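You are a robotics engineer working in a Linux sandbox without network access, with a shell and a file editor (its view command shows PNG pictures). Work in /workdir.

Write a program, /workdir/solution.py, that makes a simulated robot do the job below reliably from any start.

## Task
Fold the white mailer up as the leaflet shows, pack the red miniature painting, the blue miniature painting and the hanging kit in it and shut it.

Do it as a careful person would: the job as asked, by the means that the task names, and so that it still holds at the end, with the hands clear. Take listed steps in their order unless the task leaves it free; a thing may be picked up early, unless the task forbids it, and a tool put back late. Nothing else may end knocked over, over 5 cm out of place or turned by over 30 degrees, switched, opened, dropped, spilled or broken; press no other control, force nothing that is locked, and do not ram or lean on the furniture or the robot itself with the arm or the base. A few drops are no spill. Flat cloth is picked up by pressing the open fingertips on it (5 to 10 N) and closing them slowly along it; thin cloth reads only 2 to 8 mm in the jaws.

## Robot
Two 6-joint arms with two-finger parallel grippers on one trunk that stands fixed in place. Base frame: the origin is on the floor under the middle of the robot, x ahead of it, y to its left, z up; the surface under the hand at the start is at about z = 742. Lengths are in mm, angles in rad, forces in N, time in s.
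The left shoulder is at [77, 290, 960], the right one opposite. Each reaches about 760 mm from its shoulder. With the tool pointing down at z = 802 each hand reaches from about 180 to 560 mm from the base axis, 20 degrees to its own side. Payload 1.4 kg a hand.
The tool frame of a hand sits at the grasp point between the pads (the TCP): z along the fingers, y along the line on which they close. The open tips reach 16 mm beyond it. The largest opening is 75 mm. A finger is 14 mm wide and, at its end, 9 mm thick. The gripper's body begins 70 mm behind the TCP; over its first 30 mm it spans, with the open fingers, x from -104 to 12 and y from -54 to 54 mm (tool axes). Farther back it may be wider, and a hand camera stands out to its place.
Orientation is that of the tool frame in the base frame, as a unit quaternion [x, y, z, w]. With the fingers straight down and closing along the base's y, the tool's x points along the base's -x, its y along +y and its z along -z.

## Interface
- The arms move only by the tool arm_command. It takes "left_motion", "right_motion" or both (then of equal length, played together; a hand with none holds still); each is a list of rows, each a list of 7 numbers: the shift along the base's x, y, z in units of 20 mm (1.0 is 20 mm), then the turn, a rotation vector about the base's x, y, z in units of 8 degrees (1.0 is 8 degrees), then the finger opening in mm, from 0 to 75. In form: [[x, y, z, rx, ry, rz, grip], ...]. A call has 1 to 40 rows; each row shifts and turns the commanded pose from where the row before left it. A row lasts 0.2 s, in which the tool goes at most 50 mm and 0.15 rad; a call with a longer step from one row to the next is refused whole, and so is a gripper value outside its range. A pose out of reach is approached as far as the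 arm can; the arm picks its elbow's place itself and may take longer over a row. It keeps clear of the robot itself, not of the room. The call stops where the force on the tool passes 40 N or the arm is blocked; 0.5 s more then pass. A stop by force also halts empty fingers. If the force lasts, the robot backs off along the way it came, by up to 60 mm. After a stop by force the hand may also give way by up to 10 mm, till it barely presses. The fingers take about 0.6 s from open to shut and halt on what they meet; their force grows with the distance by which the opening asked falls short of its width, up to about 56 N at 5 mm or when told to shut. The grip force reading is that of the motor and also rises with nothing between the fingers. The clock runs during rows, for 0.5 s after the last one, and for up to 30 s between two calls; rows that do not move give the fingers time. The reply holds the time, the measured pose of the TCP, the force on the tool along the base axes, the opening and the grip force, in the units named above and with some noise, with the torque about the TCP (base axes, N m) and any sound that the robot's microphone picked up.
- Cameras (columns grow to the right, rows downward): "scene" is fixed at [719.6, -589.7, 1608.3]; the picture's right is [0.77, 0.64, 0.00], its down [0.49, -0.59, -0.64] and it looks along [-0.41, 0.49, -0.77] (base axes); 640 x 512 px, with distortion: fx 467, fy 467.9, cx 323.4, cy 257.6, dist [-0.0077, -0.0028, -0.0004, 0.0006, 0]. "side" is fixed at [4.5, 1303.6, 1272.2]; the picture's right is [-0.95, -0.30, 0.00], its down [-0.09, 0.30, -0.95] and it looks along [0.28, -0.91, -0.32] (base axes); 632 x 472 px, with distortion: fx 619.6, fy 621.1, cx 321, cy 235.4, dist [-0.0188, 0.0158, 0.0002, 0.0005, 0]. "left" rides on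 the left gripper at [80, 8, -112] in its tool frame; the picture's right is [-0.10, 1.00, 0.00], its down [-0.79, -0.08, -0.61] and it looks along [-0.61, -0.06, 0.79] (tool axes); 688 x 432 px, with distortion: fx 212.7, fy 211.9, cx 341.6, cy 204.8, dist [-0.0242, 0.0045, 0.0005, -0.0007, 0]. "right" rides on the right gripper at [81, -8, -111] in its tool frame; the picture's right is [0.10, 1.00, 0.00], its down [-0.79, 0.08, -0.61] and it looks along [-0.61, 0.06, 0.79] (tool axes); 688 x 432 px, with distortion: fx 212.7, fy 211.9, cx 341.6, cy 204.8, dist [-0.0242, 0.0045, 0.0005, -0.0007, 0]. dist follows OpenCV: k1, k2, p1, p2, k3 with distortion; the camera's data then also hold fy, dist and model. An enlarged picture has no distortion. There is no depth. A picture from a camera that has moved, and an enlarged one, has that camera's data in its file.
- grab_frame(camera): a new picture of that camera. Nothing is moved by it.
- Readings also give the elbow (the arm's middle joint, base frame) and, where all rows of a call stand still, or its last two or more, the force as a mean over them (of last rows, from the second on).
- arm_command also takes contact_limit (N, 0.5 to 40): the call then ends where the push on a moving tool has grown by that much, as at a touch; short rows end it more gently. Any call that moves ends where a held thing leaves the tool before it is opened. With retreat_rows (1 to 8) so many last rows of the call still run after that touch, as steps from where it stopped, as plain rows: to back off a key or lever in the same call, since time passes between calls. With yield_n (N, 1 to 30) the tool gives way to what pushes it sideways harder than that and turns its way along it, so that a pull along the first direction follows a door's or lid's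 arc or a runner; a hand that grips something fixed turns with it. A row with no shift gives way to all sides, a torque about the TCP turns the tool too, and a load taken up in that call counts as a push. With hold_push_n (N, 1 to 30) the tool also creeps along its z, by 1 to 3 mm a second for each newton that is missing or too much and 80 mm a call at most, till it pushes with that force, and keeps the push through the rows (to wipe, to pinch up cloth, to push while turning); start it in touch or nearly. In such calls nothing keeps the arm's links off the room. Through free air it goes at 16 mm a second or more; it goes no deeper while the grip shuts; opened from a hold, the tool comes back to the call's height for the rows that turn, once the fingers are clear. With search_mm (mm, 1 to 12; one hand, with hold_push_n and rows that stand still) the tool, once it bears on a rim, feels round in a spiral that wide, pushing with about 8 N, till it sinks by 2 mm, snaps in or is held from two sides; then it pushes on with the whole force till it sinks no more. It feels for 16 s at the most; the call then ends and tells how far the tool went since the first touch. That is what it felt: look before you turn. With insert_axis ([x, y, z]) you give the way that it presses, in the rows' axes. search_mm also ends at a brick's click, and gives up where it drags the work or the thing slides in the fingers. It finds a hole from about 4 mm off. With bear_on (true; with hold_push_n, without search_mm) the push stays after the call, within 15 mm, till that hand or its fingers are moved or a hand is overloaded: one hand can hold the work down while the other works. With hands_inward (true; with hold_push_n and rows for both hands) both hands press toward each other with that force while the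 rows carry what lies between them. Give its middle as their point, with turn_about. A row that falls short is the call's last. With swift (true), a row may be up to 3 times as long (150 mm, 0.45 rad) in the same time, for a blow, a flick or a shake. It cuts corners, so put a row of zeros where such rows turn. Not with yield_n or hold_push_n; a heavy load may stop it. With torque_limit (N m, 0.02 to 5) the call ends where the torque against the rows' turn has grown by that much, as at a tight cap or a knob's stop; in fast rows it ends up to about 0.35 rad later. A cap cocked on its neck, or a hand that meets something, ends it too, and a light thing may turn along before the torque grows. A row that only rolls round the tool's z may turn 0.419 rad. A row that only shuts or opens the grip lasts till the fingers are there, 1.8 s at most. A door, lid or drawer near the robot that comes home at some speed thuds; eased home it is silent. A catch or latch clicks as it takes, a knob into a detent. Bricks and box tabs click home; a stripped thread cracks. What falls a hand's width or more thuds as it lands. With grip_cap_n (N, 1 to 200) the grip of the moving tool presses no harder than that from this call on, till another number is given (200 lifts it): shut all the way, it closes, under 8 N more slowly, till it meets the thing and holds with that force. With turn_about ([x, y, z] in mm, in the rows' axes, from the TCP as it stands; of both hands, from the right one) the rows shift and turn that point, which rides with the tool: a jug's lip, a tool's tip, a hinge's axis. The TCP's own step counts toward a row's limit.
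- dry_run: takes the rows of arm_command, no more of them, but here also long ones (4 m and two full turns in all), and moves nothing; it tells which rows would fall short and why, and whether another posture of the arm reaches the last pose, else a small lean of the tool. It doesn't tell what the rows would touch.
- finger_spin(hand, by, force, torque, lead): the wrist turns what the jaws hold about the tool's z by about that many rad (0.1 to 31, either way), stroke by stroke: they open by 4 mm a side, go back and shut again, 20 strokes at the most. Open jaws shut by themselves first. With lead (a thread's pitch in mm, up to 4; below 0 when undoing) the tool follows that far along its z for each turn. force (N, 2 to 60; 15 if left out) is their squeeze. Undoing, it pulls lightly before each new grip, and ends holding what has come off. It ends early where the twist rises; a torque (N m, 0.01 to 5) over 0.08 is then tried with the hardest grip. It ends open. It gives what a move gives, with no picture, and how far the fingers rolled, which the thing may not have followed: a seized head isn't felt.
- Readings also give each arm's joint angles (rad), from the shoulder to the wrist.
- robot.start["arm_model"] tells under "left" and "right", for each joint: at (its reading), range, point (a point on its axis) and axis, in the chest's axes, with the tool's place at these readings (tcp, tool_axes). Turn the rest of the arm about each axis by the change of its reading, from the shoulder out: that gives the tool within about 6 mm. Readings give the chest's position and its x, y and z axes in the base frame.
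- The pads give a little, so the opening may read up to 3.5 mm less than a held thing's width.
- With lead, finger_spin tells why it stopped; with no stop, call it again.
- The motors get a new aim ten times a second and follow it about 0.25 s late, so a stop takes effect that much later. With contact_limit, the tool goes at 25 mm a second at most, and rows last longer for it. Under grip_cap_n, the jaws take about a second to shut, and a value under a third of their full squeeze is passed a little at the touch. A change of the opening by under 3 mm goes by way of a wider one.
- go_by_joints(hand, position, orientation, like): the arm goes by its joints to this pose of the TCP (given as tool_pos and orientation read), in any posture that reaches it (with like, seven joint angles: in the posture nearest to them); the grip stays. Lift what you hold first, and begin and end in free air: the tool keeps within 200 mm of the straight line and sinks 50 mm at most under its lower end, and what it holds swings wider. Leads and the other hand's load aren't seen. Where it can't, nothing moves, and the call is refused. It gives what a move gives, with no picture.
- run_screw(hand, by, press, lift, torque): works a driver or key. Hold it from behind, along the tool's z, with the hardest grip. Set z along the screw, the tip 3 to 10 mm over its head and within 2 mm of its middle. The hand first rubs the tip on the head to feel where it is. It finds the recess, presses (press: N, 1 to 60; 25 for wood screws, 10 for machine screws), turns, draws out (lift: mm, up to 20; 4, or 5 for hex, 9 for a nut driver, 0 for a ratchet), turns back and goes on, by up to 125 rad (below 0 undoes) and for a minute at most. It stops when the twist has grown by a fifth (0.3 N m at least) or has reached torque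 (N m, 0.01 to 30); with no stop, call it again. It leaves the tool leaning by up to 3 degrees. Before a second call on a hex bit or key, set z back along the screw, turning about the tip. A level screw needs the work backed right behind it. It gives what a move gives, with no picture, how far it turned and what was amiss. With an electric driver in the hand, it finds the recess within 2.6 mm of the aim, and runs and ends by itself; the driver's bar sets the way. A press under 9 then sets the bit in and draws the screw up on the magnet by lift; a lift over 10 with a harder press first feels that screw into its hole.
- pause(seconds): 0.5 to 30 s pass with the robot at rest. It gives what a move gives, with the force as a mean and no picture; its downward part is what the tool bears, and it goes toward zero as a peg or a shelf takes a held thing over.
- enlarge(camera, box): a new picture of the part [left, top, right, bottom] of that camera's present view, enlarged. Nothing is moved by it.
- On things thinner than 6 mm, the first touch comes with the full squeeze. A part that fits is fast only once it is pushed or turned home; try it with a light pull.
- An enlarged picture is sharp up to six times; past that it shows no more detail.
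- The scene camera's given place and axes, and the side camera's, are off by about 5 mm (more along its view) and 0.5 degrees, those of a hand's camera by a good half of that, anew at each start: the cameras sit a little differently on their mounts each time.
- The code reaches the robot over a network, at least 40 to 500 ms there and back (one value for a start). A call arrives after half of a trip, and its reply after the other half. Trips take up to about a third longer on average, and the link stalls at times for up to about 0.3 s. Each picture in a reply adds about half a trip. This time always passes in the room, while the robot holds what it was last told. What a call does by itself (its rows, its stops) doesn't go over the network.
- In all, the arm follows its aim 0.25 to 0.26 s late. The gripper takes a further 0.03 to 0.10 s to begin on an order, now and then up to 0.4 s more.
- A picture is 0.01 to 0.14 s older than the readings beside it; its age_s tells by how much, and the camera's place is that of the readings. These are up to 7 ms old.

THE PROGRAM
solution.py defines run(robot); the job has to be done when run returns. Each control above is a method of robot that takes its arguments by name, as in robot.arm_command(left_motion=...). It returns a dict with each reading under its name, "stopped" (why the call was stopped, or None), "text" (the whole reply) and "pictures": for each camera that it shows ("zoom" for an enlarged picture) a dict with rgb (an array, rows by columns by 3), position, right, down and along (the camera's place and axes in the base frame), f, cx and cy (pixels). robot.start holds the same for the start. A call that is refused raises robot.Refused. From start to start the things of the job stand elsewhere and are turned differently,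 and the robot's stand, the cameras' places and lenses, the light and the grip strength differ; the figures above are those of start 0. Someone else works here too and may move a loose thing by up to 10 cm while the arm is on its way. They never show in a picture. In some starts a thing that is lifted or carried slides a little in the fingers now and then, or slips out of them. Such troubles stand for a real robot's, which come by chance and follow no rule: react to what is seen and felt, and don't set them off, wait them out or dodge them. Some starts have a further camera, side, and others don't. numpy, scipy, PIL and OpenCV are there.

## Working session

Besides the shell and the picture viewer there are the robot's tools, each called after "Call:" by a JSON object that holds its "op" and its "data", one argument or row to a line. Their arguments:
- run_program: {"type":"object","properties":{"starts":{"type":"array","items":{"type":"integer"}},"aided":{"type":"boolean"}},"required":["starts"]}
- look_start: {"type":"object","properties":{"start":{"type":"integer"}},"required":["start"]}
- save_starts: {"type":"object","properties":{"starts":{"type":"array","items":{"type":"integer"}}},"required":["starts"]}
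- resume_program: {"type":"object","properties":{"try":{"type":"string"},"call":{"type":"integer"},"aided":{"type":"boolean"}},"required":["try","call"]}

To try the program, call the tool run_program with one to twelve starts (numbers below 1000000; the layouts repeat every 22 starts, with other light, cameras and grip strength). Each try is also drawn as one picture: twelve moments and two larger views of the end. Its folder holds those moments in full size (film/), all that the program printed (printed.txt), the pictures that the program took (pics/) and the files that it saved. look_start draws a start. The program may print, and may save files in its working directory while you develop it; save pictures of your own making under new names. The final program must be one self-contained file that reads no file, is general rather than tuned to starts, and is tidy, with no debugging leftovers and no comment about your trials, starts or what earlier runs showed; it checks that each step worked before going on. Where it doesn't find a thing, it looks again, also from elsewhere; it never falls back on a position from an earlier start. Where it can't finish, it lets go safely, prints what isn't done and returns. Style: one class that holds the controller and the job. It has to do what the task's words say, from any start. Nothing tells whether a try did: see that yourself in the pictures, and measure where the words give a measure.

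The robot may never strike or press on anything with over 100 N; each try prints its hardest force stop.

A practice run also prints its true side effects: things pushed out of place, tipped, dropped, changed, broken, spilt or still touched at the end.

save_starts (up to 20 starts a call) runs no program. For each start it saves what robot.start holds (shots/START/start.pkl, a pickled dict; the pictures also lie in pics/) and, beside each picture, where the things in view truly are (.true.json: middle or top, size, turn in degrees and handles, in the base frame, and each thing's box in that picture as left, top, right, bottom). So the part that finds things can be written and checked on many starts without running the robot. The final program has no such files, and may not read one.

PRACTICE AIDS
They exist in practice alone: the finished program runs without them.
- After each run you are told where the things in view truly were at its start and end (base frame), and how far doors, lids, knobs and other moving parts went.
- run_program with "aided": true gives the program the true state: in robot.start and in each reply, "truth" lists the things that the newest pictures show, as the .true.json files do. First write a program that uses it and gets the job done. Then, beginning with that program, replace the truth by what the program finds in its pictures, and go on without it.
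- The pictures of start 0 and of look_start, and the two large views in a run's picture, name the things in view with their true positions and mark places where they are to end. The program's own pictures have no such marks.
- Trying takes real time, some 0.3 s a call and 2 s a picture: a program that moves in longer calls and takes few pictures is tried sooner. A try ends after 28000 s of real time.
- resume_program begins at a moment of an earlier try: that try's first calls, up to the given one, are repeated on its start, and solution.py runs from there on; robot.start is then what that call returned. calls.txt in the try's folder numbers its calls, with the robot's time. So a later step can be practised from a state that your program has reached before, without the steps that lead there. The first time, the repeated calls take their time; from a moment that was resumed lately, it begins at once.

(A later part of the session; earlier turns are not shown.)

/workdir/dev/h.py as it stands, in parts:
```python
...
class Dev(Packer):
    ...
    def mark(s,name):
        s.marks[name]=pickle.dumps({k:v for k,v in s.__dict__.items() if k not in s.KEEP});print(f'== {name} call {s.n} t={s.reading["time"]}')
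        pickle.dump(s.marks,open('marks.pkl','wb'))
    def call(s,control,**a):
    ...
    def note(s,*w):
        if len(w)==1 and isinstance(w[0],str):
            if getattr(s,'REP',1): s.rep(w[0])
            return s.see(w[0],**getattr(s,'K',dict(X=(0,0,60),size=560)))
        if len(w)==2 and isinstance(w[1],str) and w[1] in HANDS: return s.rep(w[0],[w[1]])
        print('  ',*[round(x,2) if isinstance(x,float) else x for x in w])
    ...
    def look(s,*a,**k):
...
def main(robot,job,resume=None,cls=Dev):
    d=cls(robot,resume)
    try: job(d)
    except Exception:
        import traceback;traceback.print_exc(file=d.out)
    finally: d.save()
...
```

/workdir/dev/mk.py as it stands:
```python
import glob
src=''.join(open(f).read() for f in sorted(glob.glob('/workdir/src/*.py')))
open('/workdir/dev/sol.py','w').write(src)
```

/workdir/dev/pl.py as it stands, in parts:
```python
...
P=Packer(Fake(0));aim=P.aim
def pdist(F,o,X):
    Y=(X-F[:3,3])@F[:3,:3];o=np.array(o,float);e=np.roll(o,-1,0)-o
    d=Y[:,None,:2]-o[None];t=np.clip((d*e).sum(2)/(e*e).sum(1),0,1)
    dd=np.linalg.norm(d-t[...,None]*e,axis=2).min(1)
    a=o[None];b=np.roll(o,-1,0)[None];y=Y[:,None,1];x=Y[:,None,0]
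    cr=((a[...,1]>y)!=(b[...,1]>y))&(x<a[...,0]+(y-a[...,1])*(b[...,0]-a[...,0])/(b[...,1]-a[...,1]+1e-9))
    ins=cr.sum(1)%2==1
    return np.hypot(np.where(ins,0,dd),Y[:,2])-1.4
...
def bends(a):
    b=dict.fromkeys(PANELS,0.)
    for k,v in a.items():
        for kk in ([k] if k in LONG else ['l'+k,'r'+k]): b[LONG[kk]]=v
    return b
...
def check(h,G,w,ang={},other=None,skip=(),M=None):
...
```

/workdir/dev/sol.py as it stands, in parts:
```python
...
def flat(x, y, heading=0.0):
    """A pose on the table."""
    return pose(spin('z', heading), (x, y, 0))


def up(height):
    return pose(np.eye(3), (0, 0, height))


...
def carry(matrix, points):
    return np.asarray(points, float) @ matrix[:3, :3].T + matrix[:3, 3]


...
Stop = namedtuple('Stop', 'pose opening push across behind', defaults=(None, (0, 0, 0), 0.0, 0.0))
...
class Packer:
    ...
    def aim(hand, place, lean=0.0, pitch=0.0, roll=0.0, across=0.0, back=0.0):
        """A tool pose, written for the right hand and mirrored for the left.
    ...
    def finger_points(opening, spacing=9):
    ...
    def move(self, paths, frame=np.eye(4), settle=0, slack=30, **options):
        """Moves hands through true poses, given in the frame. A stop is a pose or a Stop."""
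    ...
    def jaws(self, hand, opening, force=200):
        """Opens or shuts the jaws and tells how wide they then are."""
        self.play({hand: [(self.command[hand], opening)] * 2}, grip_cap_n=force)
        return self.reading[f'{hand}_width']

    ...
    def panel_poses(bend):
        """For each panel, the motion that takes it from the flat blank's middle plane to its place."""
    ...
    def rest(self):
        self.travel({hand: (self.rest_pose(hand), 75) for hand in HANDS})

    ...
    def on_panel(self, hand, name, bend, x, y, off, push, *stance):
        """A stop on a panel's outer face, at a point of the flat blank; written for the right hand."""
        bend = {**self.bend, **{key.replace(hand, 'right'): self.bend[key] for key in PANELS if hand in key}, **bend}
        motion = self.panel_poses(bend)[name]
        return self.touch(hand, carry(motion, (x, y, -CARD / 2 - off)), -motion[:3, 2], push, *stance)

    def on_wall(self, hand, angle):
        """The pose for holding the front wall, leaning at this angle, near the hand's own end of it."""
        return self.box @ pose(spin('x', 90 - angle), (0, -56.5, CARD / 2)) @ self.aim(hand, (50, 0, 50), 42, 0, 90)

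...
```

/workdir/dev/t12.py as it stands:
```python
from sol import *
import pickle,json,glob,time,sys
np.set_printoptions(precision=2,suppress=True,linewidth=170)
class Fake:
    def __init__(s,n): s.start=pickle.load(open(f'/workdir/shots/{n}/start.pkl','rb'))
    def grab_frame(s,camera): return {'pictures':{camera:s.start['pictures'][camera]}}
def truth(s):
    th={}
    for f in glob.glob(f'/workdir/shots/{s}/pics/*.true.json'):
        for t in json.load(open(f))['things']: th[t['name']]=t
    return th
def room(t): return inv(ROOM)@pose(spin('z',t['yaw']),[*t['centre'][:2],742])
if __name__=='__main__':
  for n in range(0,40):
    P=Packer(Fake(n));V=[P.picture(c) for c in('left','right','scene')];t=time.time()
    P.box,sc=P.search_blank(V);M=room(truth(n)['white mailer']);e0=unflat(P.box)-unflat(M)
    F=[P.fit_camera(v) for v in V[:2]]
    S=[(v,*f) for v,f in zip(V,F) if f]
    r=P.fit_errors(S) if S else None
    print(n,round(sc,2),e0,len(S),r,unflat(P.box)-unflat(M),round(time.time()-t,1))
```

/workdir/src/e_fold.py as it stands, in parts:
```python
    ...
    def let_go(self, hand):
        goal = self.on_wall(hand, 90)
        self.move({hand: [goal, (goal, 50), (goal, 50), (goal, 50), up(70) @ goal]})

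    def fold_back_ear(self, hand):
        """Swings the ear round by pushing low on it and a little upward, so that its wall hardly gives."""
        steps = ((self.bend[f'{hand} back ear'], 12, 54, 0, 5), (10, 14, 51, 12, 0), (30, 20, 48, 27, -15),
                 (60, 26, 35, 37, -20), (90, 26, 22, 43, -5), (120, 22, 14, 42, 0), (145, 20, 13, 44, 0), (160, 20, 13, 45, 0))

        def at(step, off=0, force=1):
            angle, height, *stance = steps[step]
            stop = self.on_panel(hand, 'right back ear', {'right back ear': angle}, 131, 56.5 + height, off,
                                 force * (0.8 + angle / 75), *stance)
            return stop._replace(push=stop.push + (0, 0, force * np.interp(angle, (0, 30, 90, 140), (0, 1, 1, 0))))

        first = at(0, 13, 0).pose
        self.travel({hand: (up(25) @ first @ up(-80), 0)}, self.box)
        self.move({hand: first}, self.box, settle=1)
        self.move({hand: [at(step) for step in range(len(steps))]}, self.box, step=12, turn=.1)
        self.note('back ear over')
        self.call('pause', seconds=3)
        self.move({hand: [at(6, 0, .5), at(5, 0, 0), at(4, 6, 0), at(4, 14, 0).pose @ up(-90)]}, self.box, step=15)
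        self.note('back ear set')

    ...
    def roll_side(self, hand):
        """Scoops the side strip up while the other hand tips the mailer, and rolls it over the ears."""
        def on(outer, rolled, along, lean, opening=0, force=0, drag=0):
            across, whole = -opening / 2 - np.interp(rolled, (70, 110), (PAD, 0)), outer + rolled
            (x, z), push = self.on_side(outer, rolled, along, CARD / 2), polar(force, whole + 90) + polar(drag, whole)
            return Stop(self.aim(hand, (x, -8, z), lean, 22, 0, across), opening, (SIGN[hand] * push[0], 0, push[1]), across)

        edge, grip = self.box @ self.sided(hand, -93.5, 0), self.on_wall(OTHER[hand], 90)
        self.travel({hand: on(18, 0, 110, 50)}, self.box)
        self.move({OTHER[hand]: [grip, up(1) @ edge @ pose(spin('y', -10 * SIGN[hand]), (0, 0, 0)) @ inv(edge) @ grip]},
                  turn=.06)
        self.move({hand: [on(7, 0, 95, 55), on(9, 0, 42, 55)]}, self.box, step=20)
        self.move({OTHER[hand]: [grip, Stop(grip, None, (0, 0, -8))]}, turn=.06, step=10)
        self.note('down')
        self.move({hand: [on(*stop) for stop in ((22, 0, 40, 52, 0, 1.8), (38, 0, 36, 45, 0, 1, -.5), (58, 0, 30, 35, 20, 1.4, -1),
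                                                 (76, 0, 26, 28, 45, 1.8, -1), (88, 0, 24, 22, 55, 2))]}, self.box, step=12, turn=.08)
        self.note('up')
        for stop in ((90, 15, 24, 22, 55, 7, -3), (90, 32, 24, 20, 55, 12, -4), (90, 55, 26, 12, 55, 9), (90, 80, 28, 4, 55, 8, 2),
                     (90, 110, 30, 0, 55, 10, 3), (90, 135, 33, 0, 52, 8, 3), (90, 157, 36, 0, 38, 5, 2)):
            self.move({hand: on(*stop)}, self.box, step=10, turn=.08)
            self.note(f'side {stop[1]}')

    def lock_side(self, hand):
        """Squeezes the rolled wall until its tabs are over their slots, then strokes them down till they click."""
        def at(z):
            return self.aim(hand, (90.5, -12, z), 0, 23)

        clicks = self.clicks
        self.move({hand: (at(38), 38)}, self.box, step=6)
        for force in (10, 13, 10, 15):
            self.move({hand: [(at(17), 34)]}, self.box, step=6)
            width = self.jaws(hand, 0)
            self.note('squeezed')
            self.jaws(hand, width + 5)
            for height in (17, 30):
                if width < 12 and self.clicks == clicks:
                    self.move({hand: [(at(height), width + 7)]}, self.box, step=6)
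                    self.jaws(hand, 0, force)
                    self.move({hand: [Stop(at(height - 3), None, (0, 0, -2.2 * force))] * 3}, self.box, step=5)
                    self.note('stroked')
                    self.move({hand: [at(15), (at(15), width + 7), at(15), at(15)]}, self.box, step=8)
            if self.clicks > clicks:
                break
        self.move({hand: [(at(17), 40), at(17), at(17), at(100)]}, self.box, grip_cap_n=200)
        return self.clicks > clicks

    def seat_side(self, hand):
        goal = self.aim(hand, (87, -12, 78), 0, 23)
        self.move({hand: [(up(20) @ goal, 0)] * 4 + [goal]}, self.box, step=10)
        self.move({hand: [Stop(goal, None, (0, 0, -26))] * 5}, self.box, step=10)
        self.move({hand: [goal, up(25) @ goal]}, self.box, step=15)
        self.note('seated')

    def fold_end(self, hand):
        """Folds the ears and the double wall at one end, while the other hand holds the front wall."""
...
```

```bash
cd /workdir; cat > dev/t27.py <<'E'
from pl import *
hand='right';P.box=flat(0,388);P.bend.update(bends(dict(F=90,B=85)))
hold=(inv(P.box)@P.on_wall('left',90),3)
def score(a,h,l,p,r,Bs,r0=131):
    G=P.on_panel(hand,'right back ear',{'right back ear':a},r0,56.5+h,0,0,l,p,r).pose
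    m=99,''
    for B in Bs:
        c=check(hand,G,0,dict(F=90,B=B,rbe=a,rfe=-15),hold,('rbe','ro','rt','ri'),P.box)
        if 'ik' in c: return -99,'ik'
        c={k:v+(6 if k[0]=='F' or k[:3]=='rfe' or k[:2]=='B/' else 0) for k,v in c.items()};k=min(c,key=c.get);m=min(m,(c[k],k))
    F=P.panel_poses(bends(dict(F=90,B=85,rbe=a)))['right back ear']
    e=pdist(F,PANELS['right back ear'][3],carry(G,P.finger_points(0,4))).min()
    X=carry(inv(F),carry(G,P.finger_points(0,4)));ins=(X[:,0]<143)&(X[:,1]<128)&(X[:,1]>60)&(X[:,0]>90)
    pen=max(0,(X[ins,2]).max()+1.4) if ins.any() else 0
    return m[0]-4*max(0,pen-2),m[1]+f' pen{pen:.0f}'
rng=np.random.default_rng(0)
for a,h,*x,Bs in ((30,20,48,27,-15,(85,100)),(45,22,42,32,-18,(85,100)),(60,22,35,37,-20,(85,100)),(75,22,28,40,-12,(85,100)),(90,22,22,43,-5,(85,100)),(105,22,18,43,0,(82,96)),(120,22,14,42,0,(80,92)),(145,20,13,44,0,(75,86))):
    x=np.array(x,float);x0=x.copy();best=score(a,h,*x,Bs);b0=best;f=lambda s,y:min(s[0],18)-.05*norm(y-x0)
    for i in range(90):
        y=x+rng.normal(0,[5,4,8]);s=score(a,h,*y,Bs)
        if f(s,y)>f(best,x): x,best=y,s
    print(a,h,x.round(),round(best[0]),best[1],'was',round(b0[0]))
E
cd dev; time python3 t27.py
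```

```text
30 20 [ 51.  26. -18.] 22 rw/bod pen2 was 15
45 22 [ 44.  32. -18.] 20 rw/bod pen1 was 17
60 22 [ 38.  40. -22.] 20 rw/bod pen0 was 11
75 22 [ 35.  45. -23.] 20 rw/bod pen0 was -3
90 22 [ 43.  42. -22.] 18 rw/bod pen0 was -5
105 22 [19. 49. -4.] 7 rw/fin pen0 was -1
120 22 [13. 45. -1.] 9 rw/fin pen0 was 3
145 20 [ 8. 45.  3.] 11 F/bod pen0 was 10
real	2m6.444s
user	2m4.554s
sys	0m0.153s
```

```bash
cd /workdir; python3 - <<'E'
s=open('src/e_fold.py').read()
s=s.replace("""        steps = ((self.bend[f'{hand} back ear'], 12, 54, 0, 5), (10, 14, 51, 12, 0), (30, 20, 48, 27, -15),
                 (60, 26, 35, 37, -20), (90, 26, 22, 43, -5), (120, 22, 14, 42, 0), (145, 20, 13, 44, 0), (160, 20, 13, 45, 0))""",
"""        steps = ((self.bend[f'{hand} back ear'], 12, 54, 0, 5), (10, 14, 52, 12, 0), (30, 20, 51, 26, -18),
                 (60, 23, 39, 40, -22), (90, 23, 35, 45, -21), (120, 22, 16, 46, -4), (145, 20, 11, 45, 2), (160, 20, 12, 45, 0))""")
s=s.replace("""        for stop in ((90, 15, 24, 22, 55, 7, -3), (90, 32, 24, 20, 55, 12, -4), (90, 55, 26, 12, 55, 9), (90, 80, 28, 4, 55, 8, 2),
                     (90, 110, 30, 0, 55, 10, 3), (90, 135, 33, 0, 52, 8, 3), (90, 157, 36, 0, 38, 5, 2)):
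            self.move({hand: on(*stop)}, self.box, step=10, turn=.08)
""","""        for stop in ((90, 15, 24, 22, 55, 7, -3), (90, 32, 23, 20, 55, 12, -4), (90, 52, 17, 13, 55, 11, -4), (90, 78, 15, 5, 55, 12, 0),
                     (90, 100, 13, 2, 55, 14, 2), (90, 105, 26, 0, 55, 8, 4), (90, 118, 30, 0, 55, 9, 3), (90, 137, 33, 0, 52, 8, 3), (90, 157, 36, 0, 38, 5, 2)):
            self.move({hand: on(*stop)}, self.box, step=10, turn=.08)
            if stop[1] == 100:
                self.call('pause', seconds=12)
""")
a=s.index("    def lock_side(");b=s.index("    def seat_side(")
s=s[:a]+'''    def lock_side(self, hand):
        """Squeezes the rolled wall until its tabs are over their slots, then strokes them down till they click."""
        def at(z):
            return self.aim(hand, (92, -12, z), -6, 23)

        clicks = self.clicks
        self.move({hand: (at(38), 38)}, self.box, step=6)
        for force in (12, 15, 10, 17):
            self.move({hand: [(at(20), 34)]}, self.box, step=6)
            self.jaws(hand, 0, force)
            self.note('squeezed')
            if self.clicks == clicks:
                self.move({hand: [Stop(at(16), None, (0, 0, -2 * force))] * 3}, self.box, step=5)
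                self.note('stroked')
                self.move({hand: [at(15), (at(15), 24), at(15), at(15)]}, self.box, step=8)
            if self.clicks > clicks:
                break
        self.move({hand: [(at(17), 40), at(17), at(17), at(100)]}, self.box, grip_cap_n=200)
        return self.clicks > clicks

'''+s[b:]
s=s.replace("Stop(goal, None, (0, 0, -26))","Stop(goal, None, (0, 0, -30))")
s=s.replace("""        self.move({hand: [goal, up(25) @ goal]}, self.box, step=15)
        self.note('seated')""","""        self.note('seating')
        self.move({hand: [goal, up(25) @ goal]}, self.box, step=15)
        self.note('seated')""")
open('src/e_fold.py','w').write(s)
E
cat > solution.py <<'E'
import sys; sys.path.insert(0,'/workdir/dev')
from h import *
def run(robot): main(robot,job,('081_start19','right ears'))
def job(d):
    d.DATA=0;hand='right'
    d.roll_side(hand);d.mark('right rolled');d.note('locked',d.lock_side(hand));d.seat_side(hand);d.let_go('left');d.rest();d.look();d.mark('right_end')
    d.fold_end('left');d.look();d.mark('left_end')
E
cd dev; python3 mk.py; python3 dry.py
```

```text
  DRY ['fold_end:997', 'fold_back_ear:900', 'travel:372'] {'left leaflet': (-7, '8/8')}
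  DRY ['job:7', 'fold_end:997', 'fold_back_ear:901'] {'left leaflet': (-14, '3/4')}
  DRY ['job:7', 'fold_end:997', 'fold_back_ear:901'] {'left leaflet': (-14, '1/1')}
  DRY ['job:7', 'fold_end:997', 'fold_back_ear:902'] {'left leaflet': (-13, '1/25'), 'arms': (-1, '25/25')}
  DRY ['job:7', 'fold_end:997', 'fold_back_ear:905'] {'arms': (0, '1/16')}
dry ok, seconds 234
```

Call:
{"op": "resume_program", "data": {
  "try": "081_start19",
  "call": 264,
  "aided": true
}}

```text
start 19: the program ran to its end; ended at 609 s after 67 calls; force stops 1, the hardest at 40 N; side effects: none; picture: runs/082_start19/film.png
truly, at the start (base frame, mm): white mailer middle [489.0, -56.0, 743.0], turned -124.0 degrees; red miniature painting middle [448.0, 184.0, 750.0], turned 155.0 degrees; white mailer inside top [492.0, -58.0, 745.0], turned -124.0 degrees; blue miniature painting middle [528.0, 294.0, 750.0], turned 8.0 degrees; hanging kit middle [430.0, -381.0, 750.0], turned 102.0 degrees; white mailer front wall middle [412.0, -4.0, 743.0], turned to 0.0 degrees (shut 90.0, open 0.0); white mailer right front ear middle [348.0, -100.0, 743.0], turned to -0.0 degrees (shut 90.0, open 0.0); white mailer left front ear middle [478.0, 91.0, 743.0], turned to -0.0 degrees (shut 90.0, open 0.0); white mailer right wall top middle [393.0, -197.0, 743.0], turned to 0.0 degrees (shut 90.0, open 0.0); white mailer right outer wall middle [415.0, -164.0, 743.0], turned to -0.0 degrees (shut 90.0, open 0.0); white mailer right inner wall middle [371.0, -229.0, 743.0], turned to 0.0 degrees (shut 90.0, open 0.0); white mailer left outer wall middle [562.0, 51.0, 743.0], turned to -0.0 degrees (shut 90.0, open 0.0); white mailer left wall top middle [584.0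, 84.0, 743.0], turned to 0.0 degrees (shut 90.0, open 0.0); white mailer left inner wall middle [606.0, 117.0, 743.0], turned to 0.0 degrees (shut 90.0, open 0.0); white mailer right back ear middle [499.0, -203.0, 743.0], turned to 0.0 degrees (shut 90.0, open 0.0); white mailer back wall middle [566.0, -109.0, 743.0], turned to -0.0 degrees (shut 90.0, open 0.0)
truly, at the end (base frame, mm): white mailer middle [510.0, -45.0, 744.0], turned -132.0 degrees; red miniature painting middle [367.0, 394.0, 750.0], turned 160.0 degrees; white mailer inside top [513.0, -48.0, 745.0], turned -132.0 degrees; blue miniature painting middle [368.0, 506.0, 750.0], turned -20.0 degrees; hanging kit middle [354.0, -541.0, 750.0], turned 19.0 degrees; white mailer right front ear middle [366.0, -71.0, 752.0], turned to -1.1 degrees (shut 90.0, open 0.0); white mailer front wall middle [441.0, 15.0, 753.0], turned to 14.9 degrees (shut 90.0, open 0.0); white mailer right outer wall middle [423.0, -143.0, 744.0], turned to 0.2 degrees (shut 90.0, open 0.0); white mailer right wall top middle [397.0, -172.0, 744.0], turned to -0.1 degrees (shut 90.0, open 0.0); white mailer left front ear middle [519.0, 101.0, 752.0], turned to -0.0 degrees (shut 90.0, open 0.0); white mailer right inner wall middle [371.0, -202.0, 744.0], turned to -0.1 degrees (shut 90.0, open 0.0); white mailer right back ear middle [502.0, -192.0, 744.0], turned to 0.1 degrees (shut 90.0, open 0.0); white mailer back wall middle [579.0, -107.0, 744.0], turned to -0.3 degrees (shut 90.0, open 0.0); white mailer left outer wall middle [596.0, 52.0, 744.0], turned to 0.0 degrees (shut 90.0, open 0.0); white mailer left wall top middle [623.0, 82.0, 744.0], turned to -0.0 degrees (shut 90.0, open 0.0); white mailer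 left back ear middle [655.0, -20.0, 744.0], turned to 0.0 degrees (shut 90.0, open 0.0)
truly, parts that move: white mailer front wall turns from 90 (shut) to 0 (open) degrees: 0 at the start, 0 to 33.2 on the way, 14.9 at the end; white mailer right front ear turns from 90 (shut) to 0 (open) degrees: -0 at the start, -1.1 to -0 on the way, -1.1 at the end; white mailer left front ear turns from 90 (shut) to 0 (open) degrees: -0 at the start, -0 to -0 on the way, -0 at the end; white mailer right wall top turns from 90 (shut) to 0 (open) degrees: 0 at the start, -0.1 to 0 on the way, -0.1 at the end; white mailer right outer wall turns from 90 (shut) to 0 (open) degrees: -0 at the start, -0 to 1.4 on the way, 0.2 at the end; white mailer right inner wall turns from 90 (shut) to 0 (open) degrees: 0 at the start, -0.1 to 0 on the way, -0.1 at the end; white mailer left outer wall turns from 90 (shut) to 0 (open) degrees: -0 at the start, -0 to -0 on the way, 0 at the end; white mailer left wall top turns from 90 (shut) to 0 (open) degrees: 0 at the start, 0 to 0 on the way, -0 at the end
```

```bash
cd /workdir; python3 dev/lg.py 082 '' right_end r | cut -c1-130;  python3 dev/lg.py 082 right_end '' l | cut -c1-130
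```

```text
##### 082_start19
resumed right ears 264 [np.float64(184.8), np.float64(118.3)]
#0 down F=20 d[52,97,-38]   r:[218.1 -7. 13.7] l55 p22 F[1.2 1.4 -1.4] w0.1
#1 up d[52,97,-38]   r:[122. -8.9 95.8] l24 p22 F[1.1 -1.5 -5. ] w55.3
#2 side 15 d[52,97,-38]   r:[106.6 -21.8 86.6] l24 p19 F[0.4 -0.7 0.2] w55.3
#3 side 32 d[52,97,-38]   r:[102.8 -38.4 72.7] l21 p16 F[0.8 -6.1 0.2] w55.3
#4 side 52 d[52,97,-38]   r:[124.4 -45.9 54.3] l9 p14 F[3.9 -4.3 0. ] w55.3
#5 side 78 d[52,97,-38]   r:[123.6 -44.8 52.3] l1 p15 F[2.5 -2.6 0. ] w55.3
#6 side 100 d[52,97,-38]   r:[137.2 -52.6 45.1] l-5 p13 F[-0.6 -1.1 0.1] w55.3
#7 side 105 d[52,97,-38]   r:[98.9 -29.7 54.2] l-2 p17 F[2.1 -2.5 0.3] w55.3
#8 side 118 d[52,97,-38]   r:[114.6 -34.6 44.5] l-6 p16 F[-0.2 0.6 -0.4] w55.3
#9 side 137 d[52,97,-38]   r:[127.7 -37. 35.1] l-8 p16 F[5.2 -4.5 0.8] w51.8
#10 side 157 d[52,97,-38]   r:[121.8 -25.7 33.5] l-7 p18 F[1.6 -2. 1.3] w38.3
== right rolled call 291 t=523.3
#11 squeezed d[52,97,-38]   r:[93.3 -12.9 18.3] l-6 p23 F[-0.8 0.1 -0.5] w0.0
#12 stroked F=9 d[51,95,-38] tilt9  r:[97.8 -28.5 2.3] l-6 p19 F[-2.3 1.5 17.1] w0.0
#13 squeezed F=15 d[48,99,-39]   r:[92. -13.1 19.9] l-6 p23 F[-1.1 0.4 -1.5] w0.4
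#14 stroked F=8 d[48,97,-39] tilt8  r:[101.7 -35.9 0. ] l-7 p18 F[-0.3 0.2 24.2] w0.4
#15 squeezed F=15 d[44,103,-40]   r:[92. -10.4 21.4] l-6 p23 F[-0.9 1. -0.2] w0.2
#16 stroked F=9 d[43,103,-40] tilt9  r:[99.1 -28.1 2.8] l-7 p19 F[-0.2 -0.2 15.8] w0.1
#17 squeezed F=15 d[42,106,-41]   r:[91.2 -10.3 19.9] l-6 p23 F[-0.7 0.7 -1.2] w0.0
#18 stroked F=8 d[41,105,-41] tilt8  r:[101.5 -37.2 -3.3] l-7 p17 F[0.3 -1.1 25.8] w0.0
 locked False
#19 seating F=15 d[39,110,-42]   r:[138.2 -99.3 14.7] l-10 p3 F[1. -1.3 0.5] w0.3
#20 seated d[39,110,-42]   r:[87. -10. 102.7] l-0 p23 F[-3.2 3.5 -2. ] w0.3
#21 look d[39,110,-42]  
== right_end call 326 t=600.8
##### 082_start19
 !! 327 None ["right hand out of reach, approached as far as the arm can: row 14 (row 14: the arm would meet the robot's body; sho
 !! 328 None ["right hand out of reach, approached as far as the arm can: row 1 (row 1: the arm would meet the robot's body; short
 !! 330 None ["right hand out of reach, approached as far as the arm can: row 1 (row 1: the arm would meet the robot's body; short
#22 grabbed   l:[-133.5 -345.4 203.3] l0 p-0 F[1. -1.4 -0.8] w74.9
RuntimeError: a place is out of reach of the left hand
```

```bash
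cd /workdir; ls; ls src dev; wc -l src/*.py dev/*.py; cat solution.py
```

```text
dev
pics
runs
shots
solution.py
src
start0
summ.py
v
w
dev:
__pycache__
cal33.pkl
cal37.pkl
card.py
col.py
dp.py
dry.pkl
dry.py
geo.py
h.py
lg.py
lib.py
lidlog.py
mk.py
outl.py
pl.py
rect.py
rig.py
sol.py
t1.py
t10.py
t11.py
t12.py
t13.py
t14.py
t15.py
t16.py
t17.py
t18.py
t19.py
t2.py
t20.py
t21.py
t22.py
t23.py
t24.py
t25.py
t26.py
t27.py
t28.py
t3.py
t4.py
t5.py
t6.py
t7.py
t8.py
t9.py
view.py

src:
a_head.py
b_ctl.py
c_eye.py
d_cal.py
e_fold.py
e_goods.py
f_lid.py
g_job.py
   127 src/a_head.py
   270 src/b_ctl.py
   198 src/c_eye.py
    39 src/d_cal.py
   374 src/e_fold.py
    95 src/e_goods.py
    93 src/f_lid.py
    66 src/g_job.py
    65 dev/card.py
    46 dev/col.py
    22 dev/dp.py
    46 dev/dry.py
    43 dev/geo.py
   103 dev/h.py
    25 dev/lg.py
    93 dev/lib.py
    14 dev/lidlog.py
     3 dev/mk.py
    13 dev/outl.py
    41 dev/pl.py
    18 dev/rect.py
    94 dev/rig.py
  1262 dev/sol.py
     8 dev/t1.py
    14 dev/t10.py
     9 dev/t11.py
    20 dev/t12.py
    33 dev/t13.py
    11 dev/t14.py
    16 dev/t15.py
    27 dev/t16.py
    17 dev/t17.py
    12 dev/t18.py
    13 dev/t19.py
    13 dev/t2.py
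    20 dev/t20.py
    15 dev/t21.py
     4 dev/t22.py
    14 dev/t23.py
    16 dev/t24.py
    16 dev/t25.py
    16 dev/t26.py
    22 dev/t27.py
    13 dev/t28.py
    27 dev/t3.py
    14 dev/t4.py
    17 dev/t5.py
    28 dev/t6.py
    19 dev/t7.py
    14 dev/t8.py
    17 dev/t9.py
    22 dev/view.py
  3637 total
import sys; sys.path.insert(0,'/workdir/dev')
from h import *
def run(robot): main(robot,job,('081_start19','right ears'))
def job(d):
    d.DATA=0;hand='right'
    d.roll_side(hand);d.mark('right rolled');d.note('locked',d.lock_side(hand));d.seat_side(hand);d.let_go('left');d.rest();d.look();d.mark('right_end')
    d.fold_end('left');d.look();d.mark('left_end')
```

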